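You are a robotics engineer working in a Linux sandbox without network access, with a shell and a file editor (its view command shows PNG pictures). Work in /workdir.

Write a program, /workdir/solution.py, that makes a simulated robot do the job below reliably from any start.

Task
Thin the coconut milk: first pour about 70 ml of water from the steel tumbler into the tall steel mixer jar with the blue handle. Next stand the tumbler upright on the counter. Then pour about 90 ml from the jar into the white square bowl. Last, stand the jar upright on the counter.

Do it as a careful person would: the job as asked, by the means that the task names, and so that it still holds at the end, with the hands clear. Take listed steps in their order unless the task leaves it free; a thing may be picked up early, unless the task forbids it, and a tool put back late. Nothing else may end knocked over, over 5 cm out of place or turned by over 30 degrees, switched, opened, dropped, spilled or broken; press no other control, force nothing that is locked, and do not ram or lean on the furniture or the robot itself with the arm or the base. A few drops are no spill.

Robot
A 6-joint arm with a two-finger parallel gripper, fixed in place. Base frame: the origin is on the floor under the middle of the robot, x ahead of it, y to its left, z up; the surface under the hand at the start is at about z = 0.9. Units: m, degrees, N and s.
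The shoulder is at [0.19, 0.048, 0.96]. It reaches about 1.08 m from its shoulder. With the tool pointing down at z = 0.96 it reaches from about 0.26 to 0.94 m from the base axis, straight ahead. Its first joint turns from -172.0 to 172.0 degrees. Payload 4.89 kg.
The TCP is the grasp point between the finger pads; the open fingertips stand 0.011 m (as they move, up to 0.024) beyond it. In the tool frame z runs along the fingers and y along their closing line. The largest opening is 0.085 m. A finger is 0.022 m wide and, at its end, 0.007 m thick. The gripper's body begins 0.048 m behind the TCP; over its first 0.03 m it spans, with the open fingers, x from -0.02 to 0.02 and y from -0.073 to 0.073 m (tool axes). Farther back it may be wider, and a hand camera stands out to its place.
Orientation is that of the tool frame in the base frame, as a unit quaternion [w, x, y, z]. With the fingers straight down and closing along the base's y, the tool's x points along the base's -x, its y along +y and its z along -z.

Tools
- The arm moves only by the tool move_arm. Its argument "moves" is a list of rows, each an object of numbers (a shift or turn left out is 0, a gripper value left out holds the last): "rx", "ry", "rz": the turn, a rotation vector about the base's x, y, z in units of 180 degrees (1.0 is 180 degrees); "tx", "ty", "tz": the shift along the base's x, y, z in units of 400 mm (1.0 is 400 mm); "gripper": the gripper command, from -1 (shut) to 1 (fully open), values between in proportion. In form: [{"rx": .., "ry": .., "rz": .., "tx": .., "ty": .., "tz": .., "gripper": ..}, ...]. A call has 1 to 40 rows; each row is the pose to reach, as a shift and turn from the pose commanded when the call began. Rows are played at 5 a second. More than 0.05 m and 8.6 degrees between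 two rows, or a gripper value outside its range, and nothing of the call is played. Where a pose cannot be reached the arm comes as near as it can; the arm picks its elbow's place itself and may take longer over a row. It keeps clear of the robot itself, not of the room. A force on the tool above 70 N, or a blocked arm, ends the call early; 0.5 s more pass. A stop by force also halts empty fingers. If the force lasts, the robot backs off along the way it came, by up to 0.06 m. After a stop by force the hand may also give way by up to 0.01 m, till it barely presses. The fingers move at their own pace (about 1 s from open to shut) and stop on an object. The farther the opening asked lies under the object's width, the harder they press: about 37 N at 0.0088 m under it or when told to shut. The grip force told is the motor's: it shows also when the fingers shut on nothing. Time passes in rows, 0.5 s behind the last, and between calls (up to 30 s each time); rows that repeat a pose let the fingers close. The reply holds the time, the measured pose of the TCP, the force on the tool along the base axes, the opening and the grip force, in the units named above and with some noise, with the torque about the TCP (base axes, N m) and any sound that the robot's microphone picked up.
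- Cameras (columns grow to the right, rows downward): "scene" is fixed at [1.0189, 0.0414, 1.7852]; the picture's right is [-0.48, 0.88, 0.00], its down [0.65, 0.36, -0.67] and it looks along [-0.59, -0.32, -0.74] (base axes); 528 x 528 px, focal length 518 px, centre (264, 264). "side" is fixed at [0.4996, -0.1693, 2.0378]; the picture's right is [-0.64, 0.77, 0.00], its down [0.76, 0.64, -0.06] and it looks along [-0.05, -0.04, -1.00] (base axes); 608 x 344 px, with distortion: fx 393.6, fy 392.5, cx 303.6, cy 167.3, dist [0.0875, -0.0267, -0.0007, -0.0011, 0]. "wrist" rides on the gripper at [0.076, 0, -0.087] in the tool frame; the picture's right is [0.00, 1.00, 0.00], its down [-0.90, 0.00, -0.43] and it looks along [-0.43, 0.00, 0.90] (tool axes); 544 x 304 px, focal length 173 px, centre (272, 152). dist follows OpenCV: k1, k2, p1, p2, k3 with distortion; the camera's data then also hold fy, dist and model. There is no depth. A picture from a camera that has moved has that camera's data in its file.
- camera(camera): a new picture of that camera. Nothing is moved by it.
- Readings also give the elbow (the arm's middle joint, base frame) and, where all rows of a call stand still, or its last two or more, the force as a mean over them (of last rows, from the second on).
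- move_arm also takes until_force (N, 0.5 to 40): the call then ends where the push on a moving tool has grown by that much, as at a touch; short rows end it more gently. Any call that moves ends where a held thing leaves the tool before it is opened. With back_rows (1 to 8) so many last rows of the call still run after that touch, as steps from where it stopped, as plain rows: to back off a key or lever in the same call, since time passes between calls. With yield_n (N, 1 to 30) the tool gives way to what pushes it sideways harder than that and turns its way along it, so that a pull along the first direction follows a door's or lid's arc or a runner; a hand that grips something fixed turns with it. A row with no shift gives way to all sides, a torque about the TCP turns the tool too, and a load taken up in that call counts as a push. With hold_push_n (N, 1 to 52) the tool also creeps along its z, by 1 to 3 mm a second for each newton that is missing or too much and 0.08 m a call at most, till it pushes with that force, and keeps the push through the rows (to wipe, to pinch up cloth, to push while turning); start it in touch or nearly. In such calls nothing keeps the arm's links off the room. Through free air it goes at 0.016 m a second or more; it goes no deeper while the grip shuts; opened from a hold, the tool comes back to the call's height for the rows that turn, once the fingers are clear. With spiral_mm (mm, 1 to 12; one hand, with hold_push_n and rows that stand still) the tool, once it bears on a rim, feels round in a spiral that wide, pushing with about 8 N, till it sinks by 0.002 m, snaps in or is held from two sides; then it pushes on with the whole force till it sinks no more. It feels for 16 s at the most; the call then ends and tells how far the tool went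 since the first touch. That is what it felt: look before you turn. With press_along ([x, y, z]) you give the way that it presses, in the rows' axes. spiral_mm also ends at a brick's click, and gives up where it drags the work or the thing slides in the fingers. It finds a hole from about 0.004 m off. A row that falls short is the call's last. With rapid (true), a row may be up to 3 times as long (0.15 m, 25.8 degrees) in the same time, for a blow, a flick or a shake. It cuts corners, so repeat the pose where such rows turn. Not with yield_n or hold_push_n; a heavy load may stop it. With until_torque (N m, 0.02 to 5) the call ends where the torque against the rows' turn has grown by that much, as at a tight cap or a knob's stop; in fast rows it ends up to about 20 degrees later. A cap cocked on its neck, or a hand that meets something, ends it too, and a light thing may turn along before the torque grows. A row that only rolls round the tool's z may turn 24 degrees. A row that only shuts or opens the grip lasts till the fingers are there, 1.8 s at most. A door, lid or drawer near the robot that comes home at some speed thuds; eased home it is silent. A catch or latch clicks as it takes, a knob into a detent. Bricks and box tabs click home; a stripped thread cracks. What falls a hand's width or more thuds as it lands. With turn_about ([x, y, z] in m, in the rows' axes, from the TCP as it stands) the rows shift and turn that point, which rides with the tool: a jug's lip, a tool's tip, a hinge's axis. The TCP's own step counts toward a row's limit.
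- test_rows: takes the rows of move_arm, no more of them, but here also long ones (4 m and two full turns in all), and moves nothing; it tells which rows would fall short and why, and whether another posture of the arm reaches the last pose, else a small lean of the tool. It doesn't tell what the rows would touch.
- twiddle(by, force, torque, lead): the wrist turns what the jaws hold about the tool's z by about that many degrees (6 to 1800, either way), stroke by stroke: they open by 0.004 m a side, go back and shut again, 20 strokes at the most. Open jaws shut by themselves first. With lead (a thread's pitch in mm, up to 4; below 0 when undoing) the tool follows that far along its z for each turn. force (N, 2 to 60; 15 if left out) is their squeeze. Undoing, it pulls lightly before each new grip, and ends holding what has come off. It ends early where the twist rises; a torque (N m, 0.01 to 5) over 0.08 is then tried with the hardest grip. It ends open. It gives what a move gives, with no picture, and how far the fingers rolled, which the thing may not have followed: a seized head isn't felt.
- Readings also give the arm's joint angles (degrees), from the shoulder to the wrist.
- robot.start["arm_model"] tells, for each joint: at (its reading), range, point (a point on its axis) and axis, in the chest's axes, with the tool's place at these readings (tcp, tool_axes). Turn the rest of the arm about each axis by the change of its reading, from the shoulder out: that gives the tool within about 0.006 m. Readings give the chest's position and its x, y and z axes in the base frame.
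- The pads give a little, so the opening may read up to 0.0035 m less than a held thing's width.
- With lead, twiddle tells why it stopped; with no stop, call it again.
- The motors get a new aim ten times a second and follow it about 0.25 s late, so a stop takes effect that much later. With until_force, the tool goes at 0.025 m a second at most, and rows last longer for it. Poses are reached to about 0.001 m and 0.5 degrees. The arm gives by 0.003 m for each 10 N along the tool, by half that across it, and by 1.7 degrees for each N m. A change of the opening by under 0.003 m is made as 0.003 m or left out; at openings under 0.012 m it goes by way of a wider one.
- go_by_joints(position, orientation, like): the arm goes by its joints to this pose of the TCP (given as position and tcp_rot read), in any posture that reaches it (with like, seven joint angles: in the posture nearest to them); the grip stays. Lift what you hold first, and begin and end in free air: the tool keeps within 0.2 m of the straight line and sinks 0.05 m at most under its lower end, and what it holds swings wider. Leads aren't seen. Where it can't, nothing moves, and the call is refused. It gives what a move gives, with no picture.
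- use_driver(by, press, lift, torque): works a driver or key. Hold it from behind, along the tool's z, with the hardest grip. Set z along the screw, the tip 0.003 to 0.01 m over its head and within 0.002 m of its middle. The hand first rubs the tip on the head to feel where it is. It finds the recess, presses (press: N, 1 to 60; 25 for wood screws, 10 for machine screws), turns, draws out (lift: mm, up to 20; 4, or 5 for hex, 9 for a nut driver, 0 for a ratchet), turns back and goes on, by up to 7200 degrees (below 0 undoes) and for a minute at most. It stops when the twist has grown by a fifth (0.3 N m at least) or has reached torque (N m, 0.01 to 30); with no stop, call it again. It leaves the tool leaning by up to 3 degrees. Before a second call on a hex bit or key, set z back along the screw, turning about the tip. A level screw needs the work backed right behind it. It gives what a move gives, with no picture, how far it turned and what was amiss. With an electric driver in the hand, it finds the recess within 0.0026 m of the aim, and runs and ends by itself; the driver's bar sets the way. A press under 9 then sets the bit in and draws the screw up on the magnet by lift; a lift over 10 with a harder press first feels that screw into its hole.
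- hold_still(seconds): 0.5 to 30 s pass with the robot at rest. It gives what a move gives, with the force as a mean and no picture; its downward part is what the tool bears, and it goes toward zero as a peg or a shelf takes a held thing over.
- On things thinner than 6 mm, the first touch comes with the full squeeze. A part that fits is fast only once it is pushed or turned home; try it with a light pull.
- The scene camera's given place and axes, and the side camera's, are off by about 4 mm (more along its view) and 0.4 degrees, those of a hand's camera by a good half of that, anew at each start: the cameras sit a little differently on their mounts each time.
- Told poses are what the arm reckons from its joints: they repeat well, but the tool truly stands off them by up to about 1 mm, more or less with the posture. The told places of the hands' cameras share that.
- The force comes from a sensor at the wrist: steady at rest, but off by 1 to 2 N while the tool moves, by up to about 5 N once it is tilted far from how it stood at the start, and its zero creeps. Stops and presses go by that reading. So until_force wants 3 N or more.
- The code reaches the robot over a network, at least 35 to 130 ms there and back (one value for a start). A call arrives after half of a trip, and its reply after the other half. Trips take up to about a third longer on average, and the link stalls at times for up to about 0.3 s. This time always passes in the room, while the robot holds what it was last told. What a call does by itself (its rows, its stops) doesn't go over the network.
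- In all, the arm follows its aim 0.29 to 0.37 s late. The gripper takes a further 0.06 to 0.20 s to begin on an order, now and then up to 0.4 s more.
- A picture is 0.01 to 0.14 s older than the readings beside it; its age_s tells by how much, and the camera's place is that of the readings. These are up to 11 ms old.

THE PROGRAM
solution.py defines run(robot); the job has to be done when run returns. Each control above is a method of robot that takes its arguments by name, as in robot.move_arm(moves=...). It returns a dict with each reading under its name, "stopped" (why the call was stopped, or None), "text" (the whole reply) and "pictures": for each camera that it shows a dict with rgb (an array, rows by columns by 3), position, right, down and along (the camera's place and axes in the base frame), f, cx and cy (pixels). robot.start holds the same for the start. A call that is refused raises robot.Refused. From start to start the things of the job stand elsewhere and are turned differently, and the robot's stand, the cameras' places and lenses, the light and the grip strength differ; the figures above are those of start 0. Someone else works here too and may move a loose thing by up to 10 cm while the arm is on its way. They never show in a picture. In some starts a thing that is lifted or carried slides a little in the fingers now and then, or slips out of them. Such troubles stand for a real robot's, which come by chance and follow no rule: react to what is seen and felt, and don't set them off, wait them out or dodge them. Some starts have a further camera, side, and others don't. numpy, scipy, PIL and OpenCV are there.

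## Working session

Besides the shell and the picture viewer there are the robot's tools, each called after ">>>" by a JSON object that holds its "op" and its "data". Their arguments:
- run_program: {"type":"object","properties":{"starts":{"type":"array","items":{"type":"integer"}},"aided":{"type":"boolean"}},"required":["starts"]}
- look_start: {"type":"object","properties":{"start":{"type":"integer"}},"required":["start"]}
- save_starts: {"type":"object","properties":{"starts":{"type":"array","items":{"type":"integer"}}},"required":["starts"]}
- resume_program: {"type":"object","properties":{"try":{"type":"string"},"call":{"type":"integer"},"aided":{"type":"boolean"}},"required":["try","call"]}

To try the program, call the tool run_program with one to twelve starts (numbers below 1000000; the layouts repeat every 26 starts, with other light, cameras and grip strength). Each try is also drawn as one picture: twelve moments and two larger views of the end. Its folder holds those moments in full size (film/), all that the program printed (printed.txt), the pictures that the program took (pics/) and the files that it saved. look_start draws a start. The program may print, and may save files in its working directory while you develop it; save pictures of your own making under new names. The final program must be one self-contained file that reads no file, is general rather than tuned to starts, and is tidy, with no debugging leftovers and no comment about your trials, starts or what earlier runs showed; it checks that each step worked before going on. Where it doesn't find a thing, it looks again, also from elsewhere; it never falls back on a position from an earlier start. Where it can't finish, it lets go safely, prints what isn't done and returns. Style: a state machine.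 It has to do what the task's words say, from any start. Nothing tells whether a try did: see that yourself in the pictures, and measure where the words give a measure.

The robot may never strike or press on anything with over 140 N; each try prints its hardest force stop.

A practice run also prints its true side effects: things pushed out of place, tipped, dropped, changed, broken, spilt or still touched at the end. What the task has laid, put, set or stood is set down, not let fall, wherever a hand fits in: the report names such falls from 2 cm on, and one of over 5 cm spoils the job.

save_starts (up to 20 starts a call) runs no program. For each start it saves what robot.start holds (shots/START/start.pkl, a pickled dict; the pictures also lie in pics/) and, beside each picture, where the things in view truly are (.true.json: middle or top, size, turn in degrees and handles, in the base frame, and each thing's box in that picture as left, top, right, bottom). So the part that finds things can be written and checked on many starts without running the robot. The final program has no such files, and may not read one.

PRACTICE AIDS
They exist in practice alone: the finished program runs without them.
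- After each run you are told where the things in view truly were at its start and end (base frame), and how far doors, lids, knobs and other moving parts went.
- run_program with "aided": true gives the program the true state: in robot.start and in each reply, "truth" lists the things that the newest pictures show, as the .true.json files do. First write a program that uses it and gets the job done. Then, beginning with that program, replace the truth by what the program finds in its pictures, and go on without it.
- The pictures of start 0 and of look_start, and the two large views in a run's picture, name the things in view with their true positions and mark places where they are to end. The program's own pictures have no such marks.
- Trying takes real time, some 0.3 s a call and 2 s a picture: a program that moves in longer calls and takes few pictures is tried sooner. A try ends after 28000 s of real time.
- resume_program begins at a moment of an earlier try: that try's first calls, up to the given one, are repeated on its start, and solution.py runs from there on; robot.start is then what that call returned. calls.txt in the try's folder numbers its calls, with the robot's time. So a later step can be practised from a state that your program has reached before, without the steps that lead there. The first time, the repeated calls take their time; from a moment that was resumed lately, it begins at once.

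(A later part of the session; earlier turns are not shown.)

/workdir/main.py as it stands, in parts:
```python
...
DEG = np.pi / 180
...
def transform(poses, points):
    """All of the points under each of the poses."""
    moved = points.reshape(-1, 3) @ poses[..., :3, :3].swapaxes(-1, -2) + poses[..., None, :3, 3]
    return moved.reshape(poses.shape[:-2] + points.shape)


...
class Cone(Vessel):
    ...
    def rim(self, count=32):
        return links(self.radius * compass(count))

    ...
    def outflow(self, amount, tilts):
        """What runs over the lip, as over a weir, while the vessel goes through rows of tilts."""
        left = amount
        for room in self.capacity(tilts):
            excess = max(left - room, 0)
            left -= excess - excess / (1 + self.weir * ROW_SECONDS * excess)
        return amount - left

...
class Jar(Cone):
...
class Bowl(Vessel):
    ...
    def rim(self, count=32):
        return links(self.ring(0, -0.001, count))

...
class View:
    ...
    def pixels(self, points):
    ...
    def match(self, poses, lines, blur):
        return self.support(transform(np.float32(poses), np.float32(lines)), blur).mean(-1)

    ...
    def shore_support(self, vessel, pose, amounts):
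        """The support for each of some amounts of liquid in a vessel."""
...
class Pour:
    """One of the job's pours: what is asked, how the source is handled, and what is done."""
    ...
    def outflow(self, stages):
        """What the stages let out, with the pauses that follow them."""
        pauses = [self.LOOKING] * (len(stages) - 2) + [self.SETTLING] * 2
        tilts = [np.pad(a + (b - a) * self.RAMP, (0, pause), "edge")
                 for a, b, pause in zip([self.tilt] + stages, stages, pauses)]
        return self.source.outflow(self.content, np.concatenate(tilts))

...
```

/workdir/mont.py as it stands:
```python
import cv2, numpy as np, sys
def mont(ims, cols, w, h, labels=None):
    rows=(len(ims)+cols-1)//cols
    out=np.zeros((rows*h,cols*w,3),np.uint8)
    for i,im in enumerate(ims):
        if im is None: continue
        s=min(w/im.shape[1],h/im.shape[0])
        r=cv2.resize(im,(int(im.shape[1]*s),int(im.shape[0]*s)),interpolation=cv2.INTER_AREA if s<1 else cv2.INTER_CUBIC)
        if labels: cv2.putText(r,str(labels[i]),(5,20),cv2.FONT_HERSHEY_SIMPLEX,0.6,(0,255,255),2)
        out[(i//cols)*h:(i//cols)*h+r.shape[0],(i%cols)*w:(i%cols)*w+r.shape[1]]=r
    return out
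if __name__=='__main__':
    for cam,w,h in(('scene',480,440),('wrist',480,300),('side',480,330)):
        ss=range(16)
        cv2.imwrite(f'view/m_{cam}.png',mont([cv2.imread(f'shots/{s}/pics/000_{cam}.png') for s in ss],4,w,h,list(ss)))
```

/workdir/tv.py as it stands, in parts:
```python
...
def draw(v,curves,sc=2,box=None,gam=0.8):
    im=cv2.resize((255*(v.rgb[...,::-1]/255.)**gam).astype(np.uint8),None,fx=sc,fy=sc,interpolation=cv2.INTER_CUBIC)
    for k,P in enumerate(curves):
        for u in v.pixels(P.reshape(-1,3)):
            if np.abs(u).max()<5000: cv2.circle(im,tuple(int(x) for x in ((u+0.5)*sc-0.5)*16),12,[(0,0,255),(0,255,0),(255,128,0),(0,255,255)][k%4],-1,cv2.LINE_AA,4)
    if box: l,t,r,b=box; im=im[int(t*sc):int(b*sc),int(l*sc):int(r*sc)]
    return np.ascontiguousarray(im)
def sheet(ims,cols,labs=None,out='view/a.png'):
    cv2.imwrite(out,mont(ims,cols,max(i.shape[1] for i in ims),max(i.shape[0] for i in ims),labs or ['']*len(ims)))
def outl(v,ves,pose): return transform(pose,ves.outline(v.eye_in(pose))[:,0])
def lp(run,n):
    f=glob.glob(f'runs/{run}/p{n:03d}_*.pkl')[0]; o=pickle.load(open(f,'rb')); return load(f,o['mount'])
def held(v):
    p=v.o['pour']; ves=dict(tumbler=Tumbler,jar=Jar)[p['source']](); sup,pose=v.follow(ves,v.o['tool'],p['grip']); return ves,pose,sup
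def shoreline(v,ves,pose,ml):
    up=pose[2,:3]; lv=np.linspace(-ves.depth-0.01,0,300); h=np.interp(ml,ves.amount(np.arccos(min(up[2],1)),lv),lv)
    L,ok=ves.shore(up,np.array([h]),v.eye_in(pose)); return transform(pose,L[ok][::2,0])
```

>>> {"op": "run_program", "data": {"starts": [113,115,108,110,111,119,81,84,90,114,106,80], "aided": true}}

```text
start 113: the program ran to its end; ended at 398 s after 184 calls; force stops 0; side effects: none; picture: runs/037_start113/film.png
truly, at the start (base frame, m): steel tumbler middle [0.382, -0.602, 0.953], turned 53.0 degrees; mixer jar middle [0.518, -0.331, 1.008], turned 94.0 degrees; black granite counter top [0.8, -0.35, 0.9], turned -90.0 degrees; square bowl middle [0.741, -0.133, 0.932], turned -79.0 degrees
truly, at the end (base frame, m): steel tumbler middle [0.382, -0.602, 0.953], turned 54.0 degrees; mixer jar middle [0.517, -0.333, 1.008], turned 97.0 degrees; black granite counter top [0.8, -0.35, 0.9], turned -90.0 degrees; square bowl middle [0.741, -0.133, 0.932], turned -79.0 degrees; chilli paste bowl middle [0.635, -0.153, 0.918], turned -90.0 degrees; square plate middle [0.695, -0.094, 0.908], turned -85.0 degrees; strainer middle [0.847, -0.344, 0.976], turned -139.0 degrees; coconut pulp middle [0.911, -0.29, 0.967]; steel pot middle [0.913, -0.289, 0.95], turned -90.0 degrees; teaspoon middle [0.9, 0.015, 0.907], turned -6.0 degrees; measuring jug middle [0.7, 0.185, 0.972], turned -110.0 degrees
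truly, parts that move: top right counter unit drawer slides from 0 (shut) to 475 (open) mm: 0 at the start, 0 to 0 on the way, 0 at the end
measure tumbler full 191.5 model 191.5 poured 0.0
measure tumbler full 191.5 model 118.2 poured 70.5
Poured about 70 ml from the tumbler into the jar; the tumbler stands upright.
DIP dwell 0 excess 45 content 516.0 from 53.24 peak 61.67 got 11.2
DIP dwell 3 excess 35 content 504.8 from 53.59 peak 61.71 got 3.5
DIP dwell 0 excess 70 content 501.2 from 53.70 peak 62.98 got 13.8
DIP dwell 3 excess 55 content 487.5 from 54.14 peak 62.93 got 10.2
DIP dwell 0 excess 95 content 477.2 from 54.47 peak 64.65 got 26.2
DIP dwell 3 excess 75 content 451.0 from 55.32 peak 64.87 got 21.2
check_bowl jar full 514.4 model 429.8 poured 84.7

start 115: the program ran to its end; ended at 438 s after 200 calls; force stops 0; side effects: none; picture: runs/037_start115/film.png
truly, at the start (base frame, m): steel tumbler middle [0.577, -0.578, 0.953], turned 34.0 degrees; mixer jar middle [0.466, -0.255, 1.008], turned -89.0 degrees; black granite counter top [0.8, -0.3, 0.9], turned -90.0 degrees; square bowl middle [0.741, -0.083, 0.932], turned -79.0 degrees
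truly, at the end (base frame, m): steel tumbler middle [0.577, -0.579, 0.953], turned 34.0 degrees; mixer jar middle [0.465, -0.253, 1.008], turned -87.0 degrees; black granite counter top [0.8, -0.3, 0.9], turned -90.0 degrees; square bowl middle [0.741, -0.083, 0.932], turned -79.0 degrees; chilli paste bowl middle [0.635, -0.103, 0.918], turned -90.0 degrees; square plate middle [0.695, -0.044, 0.908], turned -85.0 degrees; strainer middle [0.847, -0.294, 0.976], turned -139.0 degrees; coconut pulp middle [0.911, -0.24, 0.967]; steel pot middle [0.913, -0.239, 0.95], turned -90.0 degrees; teaspoon middle [0.9, 0.065, 0.907], turned -6.0 degrees; steel bowl middle [0.9, 0.175, 0.928], turned -90.0 degrees; measuring jug middle [0.7, 0.235, 0.972], turned -110.0 degrees; mixer reset button middle [0.99, -0.496, 0.986], slid to -0.0 (shut 0.0, open 0.003)
truly, parts that move: mixer speed dial turns from 0 (shut) to 105 (open) degrees: -0 at the start, -0 to -0 on the way, -0 at the end; mixer reset button slides from 0 (shut) to 3 (open) mm: -0 at the start, -0 to -0 on the way, -0 at the end; mixer coupler turns from 0 (shut) to 360 (open) degrees: -0 at the start, -0 to -0 on the way, -0 at the end
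measure tumbler full 178.0 model 178.0 poured 0.0
measure tumbler full 178.0 model 104.4 poured 71.0
Poured about 71 ml from the tumbler into the jar; the tumbler stands upright.
DIP dwell 3 excess 35 content 508.8 from 53.47 peak 61.58 got 7.5
DIP dwell 0 excess 70 content 501.2 from 53.70 peak 62.98 got 10.2
DIP dwell 3 excess 55 content 491.0 from 54.03 peak 62.82 got 14.5
DIP dwell 0 excess 95 content 476.5 from 54.49 peak 64.68 got 30.8
DIP dwell 3 excess 75 content 445.8 from 55.49 peak 65.06 got 22.0
DIP dwell 0 excess 45 content 423.8 from 56.23 peak 64.77 got 15.0
check_bowl jar full 506.6 model 408.8 poured 97.9

start 108: the program ran to its end; ended at 420 s after 188 calls; force stops 0; side effects: none; picture: runs/037_start108/film.png
truly, at the start (base frame, m): steel tumbler middle [0.547, -0.622, 0.953], turned -70.0 degrees; mixer jar middle [0.46, -0.113, 1.008], turned -142.0 degrees; black granite counter top [0.85, -0.3, 0.9], turned -90.0 degrees; square bowl middle [0.791, -0.083, 0.932], turned -79.0 degrees
truly, at the end (base frame, m): steel tumbler middle [0.547, -0.622, 0.953], turned -70.0 degrees; mixer jar middle [0.46, -0.112, 1.008], turned -144.0 degrees; black granite counter top [0.85, -0.3, 0.9], turned -90.0 degrees; square bowl middle [0.791, -0.083, 0.932], turned -79.0 degrees; chilli paste bowl middle [0.685, -0.103, 0.918], turned -90.0 degrees; square plate middle [0.745, -0.044, 0.908], turned -85.0 degrees; strainer middle [0.897, -0.294, 0.976], turned -139.0 degrees; coconut pulp middle [0.961, -0.24, 0.967]; steel pot middle [0.963, -0.239, 0.95], turned -90.0 degrees; teaspoon middle [0.95, 0.065, 0.907], turned -6.0 degrees; measuring jug middle [0.75, 0.235, 0.972], turned -110.0 degrees; steel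 bowl middle [0.95, 0.175, 0.928], turned -90.0 degrees
truly, parts that move: mixer speed dial turns from 0 (shut) to 105 (open) degrees: -0 at the start, -0 to -0 on the way, -0 at the end; mixer reset button slides from 0 (shut) to 3 (open) mm: -0 at the start, -0 to -0 on the way, -0 at the end
measure tumbler full 156.5 model 156.5 poured 0.0
measure tumbler full 156.5 model 82.9 poured 71.0
Poured about 71 ml from the tumbler into the jar; the tumbler stands upright.
DIP dwell 3 excess 55 content 515.2 from 53.26 peak 62.02 got 4.0
DIP dwell 0 excess 95 content 511.2 from 53.39 peak 63.48 got 12.8
DIP dwell 3 excess 75 content 498.5 from 53.79 peak 63.24 got 15.5
DIP dwell 0 excess 45 content 483.0 from 54.28 peak 62.75 got 2.5
DIP dwell 3 excess 35 content 480.5 from 54.36 peak 62.50 got 2.8
DIP dwell 0 excess 70 content 477.8 from 54.45 peak 63.77 got 6.8
check_bowl jar full 513.7 model 471.0 poured 42.7

start 110: the program ran to its end; ended at 631 s after 287 calls; force stops 0; side effects: none; picture: runs/037_start110/film.png
truly, at the start (base frame, m): steel tumbler middle [0.581, -0.625, 0.953], turned -23.0 degrees; mixer jar middle [0.627, -0.414, 1.008], turned 53.0 degrees; black granite counter top [0.9, -0.3, 0.9], turned -90.0 degrees; square bowl middle [0.841, -0.083, 0.932], turned -79.0 degrees
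truly, at the end (base frame, m): steel tumbler middle [0.578, -0.627, 0.953], turned -26.0 degrees; mixer jar middle [0.616, -0.409, 1.008], turned 78.0 degrees; black granite counter top [0.9, -0.3, 0.9], turned -90.0 degrees; square bowl middle [0.841, -0.083, 0.932], turned -79.0 degrees; chilli paste bowl middle [0.735, -0.103, 0.918], turned -90.0 degrees; square plate middle [0.795, -0.044, 0.908], turned -85.0 degrees; strainer middle [0.947, -0.294, 0.976], turned -139.0 degrees; coconut pulp middle [1.011, -0.24, 0.967]; steel pot middle [1.013, -0.239, 0.95], turned -90.0 degrees; teaspoon middle [1.0, 0.065, 0.907], turned -6.0 degrees; measuring jug middle [0.8, 0.235, 0.972], turned -110.0 degrees
truly, parts that move: mixer speed dial turns from 0 (shut) to 105 (open) degrees: -0 at the start, -0 to -0 on the way, -0 at the end; mixer reset button slides from 0 (shut) to 3 (open) mm: -0 at the start, -0 to -0 on the way, -0 at the end
Setback in 'lift': the tumbler has slid in the fingers.
measure tumbler full 162.5 model 162.5 poured 0.0
measure tumbler full 162.5 model 89.5 poured 70.0
Poured about 70 ml from the tumbler into the jar; the tumbler stands upright.
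DIP dwell 3 excess 75 content 518.8 from 53.15 peak 62.56 got 26.8
Setback in 'aim': the jar has slid in the fingers.
check_bowl jar full 510.9 model 492.0 poured 18.9
DIP dwell 0 excess 95 content 492.0 from 54.00 peak 64.14 got 7.0
DIP dwell 3 excess 75 content 485.0 from 54.22 peak 63.69 got 23.5
DIP dwell 0 excess 45 content 461.5 from 54.98 peak 63.47 got 5.2
Setback in 'measure': the arm fell short of its goal.
check_bowl jar full 510.9 model 457.4 poured 53.5
Setback in 'aim': the jar has slid in the fingers.
check_bowl jar full 510.5 model 457.4 poured 53.1
DIP dwell 3 excess 35 content 457.4 from 55.11 peak 63.28 got 12.0
check_bowl jar full 510.3 model 444.2 poured 66.1

start 111: the program ran to its end; ended at 406 s after 180 calls; force stops 0; side effects: none; picture: runs/037_start111/film.png
truly, at the start (base frame, m): steel tumbler middle [0.584, -0.513, 0.953], turned -73.0 degrees; mixer jar middle [0.45, -0.342, 1.008], turned 0.0 degrees; black granite counter top [0.8, -0.35, 0.9], turned -90.0 degrees; square bowl middle [0.741, -0.133, 0.932], turned -79.0 degrees
truly, at the end (base frame, m): steel tumbler middle [0.584, -0.514, 0.953], turned -73.0 degrees; mixer jar middle [0.45, -0.344, 1.008], turned -4.0 degrees; black granite counter top [0.8, -0.35, 0.9], turned -90.0 degrees; square bowl middle [0.741, -0.133, 0.932], turned -79.0 degrees; square plate middle [0.695, -0.094, 0.908], turned -85.0 degrees; chilli paste bowl middle [0.635, -0.153, 0.918], turned -90.0 degrees; teaspoon middle [0.9, 0.015, 0.907], turned -6.0 degrees; measuring jug middle [0.7, 0.185, 0.972], turned -110.0 degrees; strainer middle [0.847, -0.344, 0.976], turned -139.0 degrees; coconut pulp middle [0.911, -0.29, 0.967]; steel pot middle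 [0.913, -0.289, 0.95], turned -90.0 degrees; steel bowl middle [0.9, 0.125, 0.928], turned -90.0 degrees; kokum bowl middle [0.88, 0.25, 0.923], turned -90.0 degrees; top left counter unit drawer middle [0.553, 0.195, 0.779], slid to 0.0 (shut 0.0, open 0.475); salt bowl middle [1.015, 0.18, 0.916], turned -90.0 degrees
truly, parts that move: mixer speed dial turns from 0 (shut) to 105 (open) degrees: -0 at the start, -0 to -0 on the way, -0 at the end; mixer reset button slides from 0 (shut) to 3 (open) mm: -0 at the start, -0 to -0 on the way, -0 at the end; top left counter unit drawer slides from 0 (shut) to 475 (open) mm: 0 at the start, 0 to 0 on the way, 0 at the end
measure tumbler full 196.5 model 196.5 poured 0.0
measure tumbler full 196.5 model 123.2 poured 70.5
Poured about 70 ml from the tumbler into the jar; the tumbler stands upright.
DIP dwell 0 excess 70 content 515.0 from 53.27 peak 62.52 got 11.0
DIP dwell 3 excess 55 content 504.0 from 53.62 peak 62.39 got 8.2
DIP dwell 0 excess 95 content 495.8 from 53.88 peak 64.01 got 13.8
DIP dwell 3 excess 75 content 482.0 from 54.32 peak 63.80 got 18.2
DIP dwell 0 excess 45 content 463.8 from 54.91 peak 63.40 got 5.2
DIP dwell 3 excess 35 content 458.5 from 55.08 peak 63.24 got 1.0
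check_bowl jar full 510.4 model 457.5 poured 53.0

start 119: the program ran to its end; ended at 648 s after 288 calls; force stops 0; side effects: none; picture: runs/037_start119/film.png
truly, at the start (base frame, m): steel tumbler middle [0.465, -0.65, 0.953], turned 37.0 degrees; mixer jar middle [0.438, -0.412, 1.008], turned 114.0 degrees; black granite counter top [0.85, -0.3, 0.9], turned -90.0 degrees; square bowl middle [0.791, -0.083, 0.932], turned -79.0 degrees
truly, at the end (base frame, m): steel tumbler middle [0.465, -0.65, 0.953], turned 51.0 degrees; mixer jar middle [0.414, -0.394, 1.008], turned 108.0 degrees; black granite counter top [0.85, -0.3, 0.9], turned -90.0 degrees; square bowl middle [0.791, -0.083, 0.932], turned -79.0 degrees; chilli paste bowl middle [0.685, -0.103, 0.918], turned -90.0 degrees; square plate middle [0.745, -0.044, 0.908], turned -85.0 degrees; strainer middle [0.897, -0.294, 0.976], turned -139.0 degrees; coconut pulp middle [0.961, -0.24, 0.967]; steel pot middle [0.963, -0.239, 0.95], turned -90.0 degrees; teaspoon middle [0.95, 0.065, 0.907], turned -6.0 degrees; measuring jug middle [0.75, 0.235, 0.972], turned -110.0 degrees; steel bowl middle [0.95, 0.175, 0.928], turned -90.0 degrees
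truly, parts that move: top right counter unit drawer slides from 0 (shut) to 475 (open) mm: 0 at the start, 0 to 0 on the way, 0 at the end; mixer reset button slides from 0 (shut) to 3 (open) mm: -0 at the start, -0 to -0 on the way, -0 at the end
measure tumbler full 183.5 model 183.5 poured 0.0
measure tumbler full 183.5 model 110.2 poured 70.5
Poured about 70 ml from the tumbler into the jar; the tumbler stands upright.
DIP dwell 3 excess 35 content 511.8 from 53.37 peak 61.48 got 3.5
DIP dwell 0 excess 70 content 508.2 from 53.48 peak 62.74 got 16.0
DIP dwell 3 excess 55 content 492.2 from 53.99 peak 62.78 got 12.0
Setback in 'aim': the jar has slid in the fingers.
check_bowl jar full 505.8 model 480.2 poured 25.6
Setback in 'lift': the jar has slid in the fingers.
check_bowl jar full 501.6 model 480.2 poured 21.3
DIP dwell 3 excess 75 content 480.2 from 54.37 peak 63.86 got 23.8
Setback in 'aim': the jar has slid in the fingers.
check_bowl jar full 509.9 model 456.5 poured 53.4
DIP dwell 3 excess 55 content 456.5 from 55.14 peak 63.98 got 13.5
DIP dwell 0 excess 95 content 443.0 from 55.59 peak 65.87 got 32.2
check_bowl jar full 510.9 model 410.8 poured 100.1

start 81: the program ran to its end; ended at 399 s after 178 calls; force stops 0; side effects: none; picture: runs/037_start81/film.png
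truly, at the start (base frame, m): steel tumbler middle [0.56, -0.69, 0.953], turned 32.0 degrees; mixer jar middle [0.533, -0.35, 1.008], turned 105.0 degrees; black granite counter top [0.85, -0.35, 0.9], turned -90.0 degrees; square bowl middle [0.791, -0.133, 0.932], turned -79.0 degrees
truly, at the end (base frame, m): steel tumbler middle [0.559, -0.69, 0.953], turned 33.0 degrees; mixer jar middle [0.531, -0.349, 1.008], turned 108.0 degrees; black granite counter top [0.85, -0.35, 0.9], turned -90.0 degrees; square bowl middle [0.791, -0.133, 0.932], turned -79.0 degrees; chilli paste bowl middle [0.685, -0.153, 0.918], turned -90.0 degrees; square plate middle [0.745, -0.094, 0.908], turned -85.0 degrees; strainer middle [0.897, -0.344, 0.976], turned -139.0 degrees; coconut pulp middle [0.961, -0.29, 0.967]; steel pot middle [0.963, -0.289, 0.95], turned -90.0 degrees; teaspoon middle [0.95, 0.015, 0.907], turned -6.0 degrees; measuring jug middle [0.75, 0.185, 0.972], turned -110.0 degrees
truly, parts that move: mixer speed dial turns from 0 (shut) to 105 (open) degrees: -0 at the start, -0 to -0 on the way, -0 at the end
measure tumbler full 174.0 model 174.0 poured 0.0
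measure tumbler full 174.0 model 100.4 poured 71.0
Poured about 71 ml from the tumbler into the jar; the tumbler stands upright.
DIP dwell 3 excess 55 content 507.8 from 53.50 peak 62.26 got 9.0
DIP dwell 0 excess 95 content 498.8 from 53.78 peak 63.91 got 15.8
DIP dwell 3 excess 75 content 483.0 from 54.28 peak 63.76 got 24.5
DIP dwell 0 excess 45 content 458.5 from 55.08 peak 63.57 got 8.0
DIP dwell 3 excess 35 content 450.5 from 55.34 peak 63.51 got 8.0
DIP dwell 0 excess 70 content 442.5 from 55.60 peak 64.99 got 13.0
check_bowl jar full 512.1 model 429.5 poured 82.6

start 84: the program ran to its end; ended at 415 s after 180 calls; force stops 0; side effects: none; picture: runs/037_start84/film.png
truly, at the start (base frame, m): steel tumbler middle [0.581, -0.625, 0.953], turned -23.0 degrees; mixer jar middle [0.627, -0.414, 1.008], turned 53.0 degrees; black granite counter top [0.9, -0.3, 0.9], turned -90.0 degrees; square bowl middle [0.841, -0.083, 0.932], turned -79.0 degrees
truly, at the end (base frame, m): steel tumbler middle [0.581, -0.624, 0.953], turned -23.0 degrees; mixer jar middle [0.629, -0.414, 1.008], turned 51.0 degrees; black granite counter top [0.9, -0.3, 0.9], turned -90.0 degrees; square bowl middle [0.841, -0.083, 0.932], turned -79.0 degrees; chilli paste bowl middle [0.735, -0.103, 0.918], turned -90.0 degrees; square plate middle [0.795, -0.044, 0.908], turned -85.0 degrees; strainer middle [0.947, -0.294, 0.976], turned -139.0 degrees; coconut pulp middle [1.011, -0.24, 0.967]; steel pot middle [1.013, -0.239, 0.95], turned -90.0 degrees; teaspoon middle [1.0, 0.065, 0.907], turned -6.0 degrees; measuring jug middle [0.8, 0.235, 0.972], turned -110.0 degrees; steel bowl middle [1.0, 0.175, 0.928], turned -90.0 degrees
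truly, parts that move: mixer speed dial turns from 0 (shut) to 105 (open) degrees: -0 at the start, -0 to -0 on the way, -0 at the end
measure tumbler full 172.5 model 172.5 poured 0.0
measure tumbler full 172.5 model 100.1 poured 69.0
Poured about 69 ml from the tumbler into the jar; the tumbler stands upright.
DIP dwell 0 excess 95 content 518.5 from 53.16 peak 63.24 got 21.0
DIP dwell 3 excess 75 content 497.5 from 53.82 peak 63.27 got 18.0
DIP dwell 0 excess 45 content 479.5 from 54.40 peak 62.87 got -2.2
DIP dwell 3 excess 35 content 481.8 from 54.32 peak 62.46 got 0.8
DIP dwell 0 excess 70 content 481.0 from 54.35 peak 63.66 got 6.5
DIP dwell 3 excess 55 content 474.5 from 54.56 peak 63.37 got 8.2
check_bowl jar full 514.5 model 466.2 poured 48.2

start 90: the program ran to its end; ended at 420 s after 196 calls; force stops 0; side effects: none; picture: runs/037_start90/film.png
truly, at the start (base frame, m): steel tumbler middle [0.348, -0.563, 0.953], turned 17.0 degrees; mixer jar middle [0.463, -0.264, 1.008], turned 99.0 degrees; black granite counter top [0.8, -0.35, 0.9], turned -90.0 degrees; square bowl middle [0.741, -0.133, 0.932], turned -79.0 degrees
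truly, at the end (base frame, m): steel tumbler middle [0.348, -0.563, 0.953], turned 17.0 degrees; mixer jar middle [0.46, -0.26, 1.008], turned 106.0 degrees; black granite counter top [0.8, -0.35, 0.9], turned -90.0 degrees; square bowl middle [0.741, -0.133, 0.932], turned -79.0 degrees; chilli paste bowl middle [0.635, -0.153, 0.918], turned -90.0 degrees; square plate middle [0.695, -0.094, 0.908], turned -85.0 degrees; strainer middle [0.847, -0.344, 0.976], turned -139.0 degrees; coconut pulp middle [0.911, -0.29, 0.967]; steel pot middle [0.913, -0.289, 0.95], turned -90.0 degrees; teaspoon middle [0.9, 0.015, 0.907], turned -6.0 degrees; measuring jug middle [0.7, 0.185, 0.972], turned -110.0 degrees
truly, parts that move: top right counter unit drawer slides from 0 (shut) to 475 (open) mm: 0 at the start, 0 to 0 on the way, 0 at the end; right counter cupboard door turns from 0 (shut) to 108 (open) degrees: 0 at the start, 0 to 0 on the way, 0 at the end
measure tumbler full 184.0 model 184.0 poured 0.0
measure tumbler full 184.0 model 114.0 poured 65.0
Poured about 65 ml from the tumbler into the jar; the tumbler stands upright.
DIP dwell 3 excess 55 content 513.8 from 53.31 peak 62.07 got 14.5
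DIP dwell 0 excess 95 content 499.2 from 53.77 peak 63.89 got 12.5
DIP dwell 3 excess 75 content 486.8 from 54.16 peak 63.63 got 20.0
DIP dwell 0 excess 45 content 466.8 from 54.81 peak 63.30 got 4.2
DIP dwell 3 excess 35 content 462.5 from 54.95 peak 63.10 got 5.0
DIP dwell 0 excess 70 content 457.5 from 55.11 peak 64.47 got 9.0
check_bowl jar full 506.6 model 448.5 poured 58.1

start 114: the program ran to its end; ended at 493 s after 220 calls; force stops 0; side effects: none; picture: runs/037_start114/film.png
truly, at the start (base frame, m): steel tumbler middle [0.556, -0.673, 0.953], turned -50.0 degrees; mixer jar middle [0.625, -0.401, 1.008], turned -41.0 degrees; black granite counter top [0.9, -0.4, 0.9], turned -90.0 degrees; square bowl middle [0.841, -0.183, 0.932], turned -79.0 degrees
truly, at the end (base frame, m): steel tumbler middle [0.557, -0.672, 0.953], turned -45.0 degrees; mixer jar middle [0.618, -0.409, 1.008], turned -46.0 degrees; black granite counter top [0.9, -0.4, 0.9], turned -90.0 degrees; square bowl middle [0.841, -0.183, 0.932], turned -79.0 degrees; square plate middle [0.795, -0.144, 0.908], turned -85.0 degrees; chilli paste bowl middle [0.735, -0.203, 0.918], turned -90.0 degrees; teaspoon middle [1.0, -0.035, 0.907], turned -6.0 degrees; strainer middle [0.947, -0.394, 0.976], turned -139.0 degrees; measuring jug middle [0.8, 0.135, 0.972], turned -110.0 degrees; coconut pulp middle [1.011, -0.34, 0.967]; steel bowl middle [1.0, 0.075, 0.928], turned -90.0 degrees; steel pot middle [1.013, -0.339, 0.95], turned -90.0 degrees
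truly, parts that move: top right counter unit drawer slides from 0 (shut) to 475 (open) mm: 0 at the start, 0 to 0 on the way, 0 at the end
measure tumbler full 179.0 model 179.0 poured 0.0
measure tumbler full 179.0 model 107.8 poured 67.0
Poured about 67 ml from the tumbler into the jar; the tumbler stands upright.
DIP dwell 0 excess 95 content 511.0 from 53.40 peak 63.49 got 13.8
DIP dwell 3 excess 75 content 497.2 from 53.83 peak 63.28 got 38.8
DIP dwell 0 excess 45 content 458.5 from 55.08 peak 63.57 got 6.0
DIP dwell 3 excess 35 content 452.5 from 55.27 peak 63.44 got 8.5
Setback in 'aim': the jar has slid in the fingers.
check_bowl jar full 499.1 model 444.0 poured 55.1
DIP dwell 0 excess 70 content 444.0 from 55.55 peak 64.94 got -5.8
DIP dwell 3 excess 55 content 449.8 from 55.36 peak 64.22 got 32.2
check_bowl jar full 489.9 model 417.5 poured 72.4

start 106: the program ran to its end; ended at 574 s after 255 calls; force stops 0; side effects: none; picture: runs/037_start106/film.png
truly, at the start (base frame, m): steel tumbler middle [0.559, -0.683, 0.953], turned -61.0 degrees; mixer jar middle [0.421, -0.187, 1.008], turned 173.0 degrees; black granite counter top [0.8, -0.35, 0.9], turned -90.0 degrees; square bowl middle [0.741, -0.133, 0.932], turned -79.0 degrees
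truly, at the end (base frame, m): steel tumbler middle [0.558, -0.683, 0.953], turned -51.0 degrees; mixer jar middle [0.421, -0.182, 1.008], turned 162.0 degrees; black granite counter top [0.8, -0.35, 0.9], turned -90.0 degrees; square bowl middle [0.741, -0.133, 0.932], turned -79.0 degrees; chilli paste bowl middle [0.635, -0.153, 0.918], turned -90.0 degrees; square plate middle [0.695, -0.094, 0.908], turned -85.0 degrees; strainer middle [0.847, -0.344, 0.976], turned -139.0 degrees; coconut pulp middle [0.911, -0.29, 0.967]; steel pot middle [0.913, -0.289, 0.95], turned -90.0 degrees; teaspoon middle [0.9, 0.015, 0.907], turned -6.0 degrees; measuring jug middle [0.7, 0.185, 0.972], turned -110.0 degrees; steel bowl middle [0.9, 0.125, 0.928], turned -90.0 degrees
truly, parts that move: mixer speed dial turns from 0 (shut) to 105 (open) degrees: -0 at the start, -0 to -0 on the way, -0 at the end; mixer reset button slides from 0 (shut) to 3 (open) mm: -0 at the start, -0 to -0 on the way, -0 at the end
measure tumbler full 185.5 model 185.5 poured 0.0
measure tumbler full 185.5 model 110.7 poured 73.0
Poured about 73 ml from the tumbler into the jar; the tumbler stands upright.
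DIP dwell 3 excess 35 content 502.8 from 53.66 peak 61.78 got 11.0
Setback in 'aim': the jar has slid in the fingers.
check_bowl jar full 517.8 model 491.8 poured 26.0
DIP dwell 0 excess 70 content 491.8 from 54.00 peak 63.30 got 10.0
DIP dwell 3 excess 55 content 481.8 from 54.32 peak 63.13 got 11.8
DIP dwell 0 excess 95 content 470.0 from 54.70 peak 64.91 got 22.0
DIP dwell 3 excess 75 content 448.0 from 55.42 peak 64.98 got 29.2
DIP dwell 0 excess 45 content 418.8 from 56.40 peak 64.95 got 16.8
check_bowl jar full 502.9 model 402.0 poured 100.9

start 80: the program ran to its end; ended at 599 s after 266 calls; force stops 0; side effects: none; picture: runs/037_start80/film.png
truly, at the start (base frame, m): steel tumbler middle [0.559, -0.683, 0.953], turned -61.0 degrees; mixer jar middle [0.421, -0.187, 1.008], turned 173.0 degrees; black granite counter top [0.8, -0.35, 0.9], turned -90.0 degrees; square bowl middle [0.741, -0.133, 0.932], turned -79.0 degrees
truly, at the end (base frame, m): steel tumbler middle [0.559, -0.684, 0.953], turned -52.0 degrees; mixer jar middle [0.421, -0.184, 1.008], turned 160.0 degrees; black granite counter top [0.8, -0.35, 0.9], turned -90.0 degrees; square bowl middle [0.741, -0.133, 0.932], turned -79.0 degrees; chilli paste bowl middle [0.635, -0.153, 0.918], turned -90.0 degrees; square plate middle [0.695, -0.094, 0.908], turned -85.0 degrees; strainer middle [0.847, -0.344, 0.976], turned -139.0 degrees; coconut pulp middle [0.911, -0.29, 0.967]; steel pot middle [0.913, -0.289, 0.95], turned -90.0 degrees; teaspoon middle [0.9, 0.015, 0.907], turned -6.0 degrees; measuring jug middle [0.7, 0.185, 0.972], turned -110.0 degrees; steel bowl middle [0.9, 0.125, 0.928], turned -90.0 degrees
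truly, parts that move: mixer speed dial turns from 0 (shut) to 105 (open) degrees: -0 at the start, -0 to -0 on the way, -0 at the end; mixer reset button slides from 0 (shut) to 3 (open) mm: -0 at the start, -0 to -0 on the way, -0 at the end
measure tumbler full 167.0 model 167.0 poured 0.0
measure tumbler full 167.0 model 92.5 poured 72.5
Poured about 72 ml from the tumbler into the jar; the tumbler stands upright.
DIP dwell 3 excess 75 content 509.8 from 53.43 peak 62.86 got 20.2
DIP dwell 0 excess 45 content 489.5 from 54.08 peak 62.54 got 3.8
DIP dwell 3 excess 35 content 485.8 from 54.20 peak 62.33 got 12.5
DIP dwell 0 excess 70 content 473.2 from 54.60 peak 63.92 got 16.2
DIP dwell 3 excess 55 content 457.0 from 55.13 peak 63.97 got 17.5
Setback in 'aim': the jar has slid in the fingers.
check_bowl jar full 501.2 model 439.5 poured 61.7
Setback in 'aim': the jar has slid in the fingers.
check_bowl jar full 499.7 model 439.5 poured 60.2
DIP dwell 3 excess 75 content 439.5 from 55.70 peak 65.28 got 23.2
check_bowl jar full 509.9 model 416.2 poured 93.6
```

```bash
cd /workdir; cat > f_dips.py <<'E'
import glob,re,numpy as np
D=[]
for f in sorted(glob.glob('runs/037*/printed.txt')):
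    regrip=False
    for l in open(f):
        if 'check_bowl' in l: regrip=True
        m=re.match(r'DIP dwell (\d) excess (\d+) content (\S+) from (\S+) peak (\S+) got (\S+)',l)
        if m:
            if not regrip: D.append([int(f.split('start')[1].split('/')[0])]+list(map(float,m.groups())))
            regrip=False
D=np.array(D)
if __name__=='__main__':
  for k in sorted({(d[1],d[2]) for d in D}):
    S=D[(D[:,1]==k[0])&(D[:,2]==k[1])]; S=S[np.argsort(-S[:,3])]
    print(k,'n',len(S),'mean %.1f sd %.1f'%(S[:,-1].mean(),S[:,-1].std(ddof=1)),[(int(c),round(g)) for c,g in S[:,[3,-1]]])
  from main import *
  from scipy.optimize import least_squares
  J=Jar(); RAMP=Pour.RAMP
  def pred(d,w,m):
    J.weir,J.meniscus=w,m
    a,p=d[4]*DEG,d[5]*DEG
    return J.outflow(d[3],np.concatenate([a+(p-a)*RAMP,[p]*int(d[1]),p+(a-p)*RAMP]))
  for dw in (0,3):
    S=D[D[:,1]==dw]
    P=np.array([pred(d,0.0058,-0.0015) for d in S]); e=S[:,-1]-P
    print(dw,'err mean %.1f sd %.1f'%(e.mean(),e.std()),'fit on content',np.polyfit(S[:,3]-440,e,1),'resid',(e-np.polyval(np.polyfit(S[:,3]-440,e,1),S[:,3]-440)).std(),{k:P[S[:,2]==k].mean().round(1) for k in set(S[:,2])})
E
python3 f_dips.py; for s in 114 106 110; do echo $s; grep "shore\|DIP\|TROUBLE" runs/037_start$s/log.txt | grep -v tumbler | awk '/shore/{printf "%s%s ", ($5=="bowl"?"B":""), $6} !/shore/{print "  ", $0}' | cut -c1-220; done
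```

```text
(np.float64(0.0), np.float64(45.0)) n 11 mean 6.9 sd 5.6 [(516, 11), (489, 4), (483, 2), (479, -2), (466, 4), (463, 5), (461, 5), (458, 6), (458, 8), (423, 15), (418, 17)]
(np.float64(0.0), np.float64(70.0)) n 9 mean 11.4 sd 3.6 [(515, 11), (508, 16), (501, 10), (501, 14), (481, 6), (477, 7), (473, 16), (457, 9), (442, 13)]
(np.float64(0.0), np.float64(95.0)) n 10 mean 20.1 sd 7.5 [(518, 21), (511, 13), (511, 14), (499, 12), (498, 16), (495, 14), (477, 26), (476, 31), (470, 22), (443, 32)]
(np.float64(3.0), np.float64(35.0)) n 11 mean 5.8 sd 3.9 [(511, 4), (508, 8), (504, 4), (502, 11), (485, 12), (481, 1), (480, 3), (462, 5), (458, 1), (452, 8), (450, 8)]
(np.float64(3.0), np.float64(55.0)) n 11 mean 12.9 sd 7.4 [(515, 4), (513, 14), (507, 9), (504, 8), (492, 12), (491, 14), (487, 10), (481, 12), (474, 8), (457, 18), (449, 32)]
(np.float64(3.0), np.float64(75.0)) n 12 mean 23.2 sd 6.3 [(518, 27), (509, 20), (498, 16), (497, 18), (497, 39), (486, 20), (485, 24), (483, 24), (482, 18), (451, 21), (448, 29), (445, 22)]
0 err mean 1.2 sd 5.7 fit on content [-0.11331994  5.63892945] resid 4.812839051192079 {np.float64(45.0): np.float64(4.1), np.float64(70.0): np.float64(10.6), np.float64(95.0): np.float64(20.3)}
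3 err mean -0.1 sd 5.8 fit on content [-0.06840224  2.98364657] resid 5.556151713817008 {np.float64(75.0): np.float64(23.3), np.float64(35.0): np.float64(5.6), np.float64(55.0): np.float64(13.2)}
114
513.5 511.5 510.5 510.0 510.5 511.0 490.0 468.5 470.5 469.0 491.0 465.0 494.5 469.0 499.0 495.0 501.0 467.5 500.0 504.5 500.0     201.6 measure        DIP dwell 0 excess 95 content 511.0 from 53.40 peak 63.49 got 13.8
457.2 458.2 459.8 458.8 456.8 460.2     239.8 measure        DIP dwell 3 excess 75 content 497.2 from 53.83 peak 63.28 got 38.8
452.0 452.5 452.5 452.5 452.5 453.5     277.4 measure        DIP dwell 0 excess 45 content 458.5 from 55.08 peak 63.57 got 6.0
448.0 442.5 442.0 444.5 445.5 445.5     316.9 measure        DIP dwell 3 excess 35 content 452.5 from 55.27 peak 63.44 got 8.5
    330.0 aim            TROUBLE the jar has slid in the fingers
B50.0 449.5 449.5 449.5 449.0 450.0 451.0     420.8 measure        DIP dwell 0 excess 70 content 444.0 from 55.55 peak 64.94 got -5.8
419.8 417.8 416.2 417.2 416.8 418.2     463.9 measure        DIP dwell 3 excess 55 content 449.8 from 55.36 peak 64.22 got 32.2
B68.5 
106
505.0 502.5 503.0 502.0 503.0 502.5 494.8 491.8 487.2 490.2 498.8 502.8 503.8 496.8 494.8 491.8 491.2 502.2     194.4 measure        DIP dwell 3 excess 35 content 502.8 from 53.66 peak 61.78 got 11.0
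    206.7 aim            TROUBLE the jar has slid in the fingers
B32.5 480.2 482.2 481.2 481.2 482.2 482.8     289.7 measure        DIP dwell 0 excess 70 content 491.8 from 54.00 peak 63.30 got 10.0
471.2 469.2 469.2 467.2 470.8 472.8     327.8 measure        DIP dwell 3 excess 55 content 481.8 from 54.32 peak 63.13 got 11.8
453.0 442.0 445.5 450.5 450.5 443.0 443.5 443.0 455.5 455.0 457.0 443.0 442.5 449.5 455.5 455.5 452.5 452.5     404.2 measure        DIP dwell 0 excess 95 content 470.0 from 54.70 peak 64.91 got 22.0
407.0 415.5 427.0 417.0 415.5 431.0 418.0 418.5 419.5 420.5 418.5 409.5 408.5 407.5 419.5 423.0 419.0 410.0     488.9 measure        DIP dwell 3 excess 75 content 448.0 from 55.42 peak 64.98 got 29.2
407.8 411.8 402.2 400.8 401.2 402.2 402.8 401.8 403.8     545.6 measure        DIP dwell 0 excess 45 content 418.8 from 56.40 peak 64.95 got 16.8
B94.5 
110
513.5 516.5 522.5 515.5 516.5 522.5 516.0 521.5 521.0 492.2 488.8 492.8 492.8 491.8 490.2     217.9 measure        DIP dwell 3 excess 75 content 518.8 from 53.15 peak 62.56 got 26.8
    228.9 aim            TROUBLE the jar has slid in the fingers
B15.5 482.5 484.5 485.0 484.0 485.5 485.5     321.6 measure        DIP dwell 0 excess 95 content 492.0 from 54.00 peak 64.14 got 7.0
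467.0 463.5 462.5 463.5 456.0 459.5     360.0 measure        DIP dwell 3 excess 75 content 485.0 from 54.22 peak 63.69 got 23.5
454.5 452.5 457.5 452.5 452.5 473.5 458.0 460.0 453.0     409.5 measure        DIP dwell 0 excess 45 content 461.5 from 54.98 peak 63.47 got 5.2
B53.5     500.3 aim            TROUBLE the jar has slid in the fingers
B53.0 445.8 444.2 444.2 442.2 444.2 445.2     599.7 measure        DIP dwell 3 excess 35 content 457.4 from 55.11 peak 63.28 got 12.0
B66.0 
```

```bash
cd /workdir && grep "measure.*follow\|measure.*shore" runs/037_start114/log.txt | awk '$1>120 && !(/follow/ && $3==last){print} {last=$3}' | cut -c1-130 | head -70
```

```text
 134.1 measure        #26 follow sup 0.35 d [-0.3 -1.3 -0.2] [-1.04  0.02 -0.  ] tilt 0.47 gap 0.0064 21.2 F [1.3, 1.2, -12.5]
 134.1 measure        #27 follow sup 0.34 d [-0.1 -0.1  0. ] [ 0.02  0.02 -0.  ] tilt 0.49 gap 0.0064 21.2 F [1.3, 1.2, -12.5]
 134.1 measure        #28 follow sup 0.35 d [ 0.2  0.1 -0.1] [ 0.02 -0.05  0.  ] tilt 0.44 gap 0.0064 21.2 F [1.3, 1.2, -12.5]
 134.1 measure        #26 shore jar 513.5 ml sup 0.48
 134.1 measure        #27 shore jar 511.5 ml sup 0.46
 134.1 measure        #28 shore jar 510.5 ml sup 0.48
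 142.3 measure        #29 follow sup 0.35 d [-0.1 -0.1  0. ] [ 0.05 -0.05 -0.  ] tilt 0.39 gap 0.0064 20.7 F [1.0, 1.0, -12.9]
 142.3 measure        #30 follow sup 0.36 d [ 0. -0. -0.] [ 0.03 -0.02  0.  ] tilt 0.37 gap 0.0064 20.7 F [1.0, 1.0, -12.9]
 142.3 measure        #31 follow sup 0.35 d [ 0. -0. -0.] [-0.05  0.06  0.  ] tilt 0.43 gap 0.0064 20.7 F [1.0, 1.0, -12.9]
 142.3 measure        #29 shore jar 510.0 ml sup 0.49
 142.3 measure        #30 shore jar 510.5 ml sup 0.50
 142.3 measure        #31 shore jar 511.0 ml sup 0.49
 171.3 measure        #34 follow sup 0.32 d [ 1.7  5.3 -6.5] [-0.83  4.91 -0.84] tilt 4.98 gap 0.0064 20.6 F [1.8, 0.8, -12.8]
 171.3 measure        #35 follow sup 0.36 d [ 0.3 -1.3 -0.6] [-0.86 -0.03 -0.52] tilt 5.04 gap 0.0064 20.6 F [1.8, 0.8, -12.8]
 171.3 measure        #36 follow sup 0.36 d [0. 0. 0.] [-0.03  0.07  0.  ] tilt 5.11 gap 0.0064 20.6 F [1.8, 0.8, -12.8]
 171.3 measure        #34 shore jar 490.0 ml sup 0.36
 171.3 measure        #35 shore jar 468.5 ml sup 0.39
 171.3 measure        #36 shore jar 470.5 ml sup 0.40
 179.3 measure        #37 follow sup 0.36 d [-0.   0.1  0. ] [-0.1   0.06 -0.  ] tilt 5.18 gap 0.0064 20.7 F [1.9, 0.8, -12.8]
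 179.3 measure        #38 follow sup 0.35 d [ 0.  -0.4 -0.5] [ 0.33 -0.41 -0.  ] tilt 4.73 gap 0.0064 20.7 F [1.9, 0.8, -12.8]
 179.3 measure        #39 follow sup 0.34 d [-1.9 -0.   1.6] [-0.69  0.34  0.  ] tilt 4.87 gap 0.0064 20.7 F [1.9, 0.8, -12.8]
 179.3 measure        #37 shore jar 469.0 ml sup 0.37
 179.3 measure        #38 shore jar 491.0 ml sup 0.30
 179.3 measure        #39 shore jar 465.0 ml sup 0.36
 186.5 measure        #40 follow sup 0.37 d [ 1.9  0.1 -1.5] [ 0.74 -0.35  0.49] tilt 4.45 gap 0.0064 21.3 F [1.7, 0.3, -12.9]
 186.5 measure        #41 follow sup 0.36 d [-1.8 -0.4  1.1] [-0.84  0.7  -0.  ] tilt 5.24 gap 0.0064 21.3 F [1.7, 0.3, -12.9]
 186.5 measure        #42 follow sup 0.38 d [-0.4  1.   0.2] [ 1.   -0.13 -0.  ] tilt 5.02 gap 0.0064 21.3 F [1.7, 0.3, -12.9]
 186.5 measure        #40 shore jar 494.5 ml sup 0.25
 186.5 measure        #41 shore jar 469.0 ml sup 0.33
 186.5 measure        #42 shore jar 499.0 ml sup 0.31
 194.3 measure        #43 follow sup 0.40 d [0.1 0.2 0.3] [-0.11  0.23  0.  ] tilt 5.25 gap 0.0064 20.6 F [1.9, 0.6, -12.8]
 194.3 measure        #44 follow sup 0.40 d [-0.1 -0.1 -0.2] [ 0.06 -0.16  0.  ] tilt 5.10 gap 0.0064 20.6 F [1.9, 0.6, -12.8]
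 194.3 measure        #45 follow sup 0.35 d [ 0.3 -0.4  0.3] [-0.84 -0.23  0.  ] tilt 4.94 gap 0.0064 20.6 F [1.9, 0.6, -12.8]
 194.3 measure        #43 shore jar 495.0 ml sup 0.32
 194.3 measure        #44 shore jar 501.0 ml sup 0.31
 194.3 measure        #45 shore jar 467.5 ml sup 0.30
 201.6 measure        #46 follow sup 0.40 d [-0.2  0.2 -0.4] [ 0.96  0.08 -0.  ] tilt 4.95 gap 0.0064 21.3 F [1.7, 0.6, -12.6]
 201.6 measure        #47 follow sup 0.42 d [ 0.   0.2 -0. ] [-0.04  0.12  0.52] tilt 5.07 gap 0.0064 21.3 F [1.7, 0.6, -12.6]
 201.6 measure        #48 follow sup 0.40 d [-0.1  0.1  0.2] [-0.09  0.11  0.  ] tilt 5.18 gap 0.0064 21.3 F [1.7, 0.6, -12.6]
 201.6 measure        #46 shore jar 500.0 ml sup 0.34
 201.6 measure        #47 shore jar 504.5 ml sup 0.31
 201.6 measure        #48 shore jar 500.0 ml sup 0.30
 231.3 measure        #51 follow sup 0.34 d [ 1.1  5.3 -7.1] [-0.88  5.38 -0.94] tilt 5.45 gap 0.0061 20.8 F [1.9, 0.8, -12.6]
 231.3 measure        #52 follow sup 0.40 d [-0.  0. -0.] [ 0.08 -0.03  0.  ] tilt 5.39 gap 0.0061 20.8 F [1.9, 0.8, -12.6]
 231.3 measure        #53 follow sup 0.39 d [ 0.  -0.  -0.1] [ 0.05 -0.08  0.  ] tilt 5.31 gap 0.0061 20.8 F [1.9, 0.8, -12.6]
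 231.3 measure        #51 shore jar 457.2 ml sup 0.56
 231.3 measure        #52 shore jar 458.2 ml sup 0.55
 231.3 measure        #53 shore jar 459.8 ml sup 0.57
 239.8 measure        #54 follow sup 0.40 d [0.  0.  0.1] [-0.11  0.09  0.  ] tilt 5.42 gap 0.0061 20.4 F [1.8, 1.1, -12.6]
 239.8 measure        #55 follow sup 0.40 d [ 0. -0.  0.] [-0.02  0.02  0.  ] tilt 5.44 gap 0.0061 20.4 F [1.8, 1.1, -12.6]
 239.8 measure        #56 follow sup 0.40 d [-0.  0. -0.] [ 0.06 -0.04 -0.  ] tilt 5.39 gap 0.0061 20.4 F [1.8, 1.1, -12.6]
 239.8 measure        #54 shore jar 458.8 ml sup 0.56
 239.8 measure        #55 shore jar 456.8 ml sup 0.55
 239.8 measure        #56 shore jar 460.2 ml sup 0.50
 269.4 measure        #59 follow sup 0.35 d [ 0.7  5.6 -6.8] [ 0.13  5.8  -0.98] tilt 5.80 gap 0.0061 20.7 F [2.2, 0.7, -12.5]
 269.4 measure        #60 follow sup 0.39 d [ 0. -0. -0.] [0.01 0.02 0.  ] tilt 5.73 gap 0.0061 20.7 F [2.2, 0.7, -12.5]
 269.4 measure        #61 follow sup 0.40 d [-0. -0.  0.] [-0.07  0.08 -0.  ] tilt 5.80 gap 0.0061 20.7 F [2.2, 0.7, -12.5]
 269.4 measure        #59 shore jar 452.0 ml sup 0.69
 269.4 measure        #60 shore jar 452.5 ml sup 0.68
 269.4 measure        #61 shore jar 452.5 ml sup 0.69
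 277.4 measure        #62 follow sup 0.39 d [ 0.  0. -0.] [ 0.02 -0.02 -0.  ] tilt 5.79 gap 0.0061 20.5 F [1.9, 0.9, -12.4]
 277.4 measure        #63 follow sup 0.40 d [ 0. -0.  0.] [ 0.04 -0.07  0.  ] tilt 5.72 gap 0.0061 20.5 F [1.9, 0.9, -12.4]
 277.4 measure        #64 follow sup 0.40 d [ 0.  -0.  -0.1] [0.02 0.02 0.  ] tilt 5.75 gap 0.0061 20.5 F [1.9, 0.9, -12.4]
 277.4 measure        #62 shore jar 452.5 ml sup 0.66
 277.4 measure        #63 shore jar 452.5 ml sup 0.68
 277.4 measure        #64 shore jar 453.5 ml sup 0.66
 307.1 measure        #67 follow sup 0.36 d [ 3.1  5.8 -8.7] [0.49 5.46 0.  ] tilt 5.48 gap 0.0061 20.3 F [1.7, 1.0, -12.3]
 307.1 measure        #68 follow sup 0.39 d [-1.6  0.2  1.6] [-0.58  0.34  0.  ] tilt 5.80 gap 0.0061 20.3 F [1.7, 1.0, -12.3]
 307.1 measure        #69 follow sup 0.38 d [0.  0.1 0.1] [-0.03  0.03 -0.  ] tilt 5.84 gap 0.0061 20.3 F [1.7, 1.0, -12.3]
 307.1 measure        #67 shore jar 448.0 ml sup 0.61
```

```bash
cd /workdir && cat > _a.py <<'E'
from tv import *
ims=[];labs=[]
for run,ns in (('037_start114',(27,36,52,60)),('037_start106',(59,60))):
    for n in ns:
        v=lp(run,n); ves,pose,sup=held(v); am=np.arange(380,540,.5); s=v.shore_support(ves,pose,am); ml=am[s.argmax()]
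        u=v.pixels(transform(pose,ves.rim()[:,0])); l,r=max(u[:,0].min()-8,0),min(u[:,0].max()+8,544)
        box=(l,40,r,304)
        ims+= [draw(v,[],2,box),draw(v,[outl(v,ves,pose),shoreline(v,ves,pose,ml)],2,box)]; labs+=[v.name,'%.0f %.2f'%(ml,s.max())]
sheet(ims,4,labs)
E
python3 _a.py
```

```text
(no output)
```

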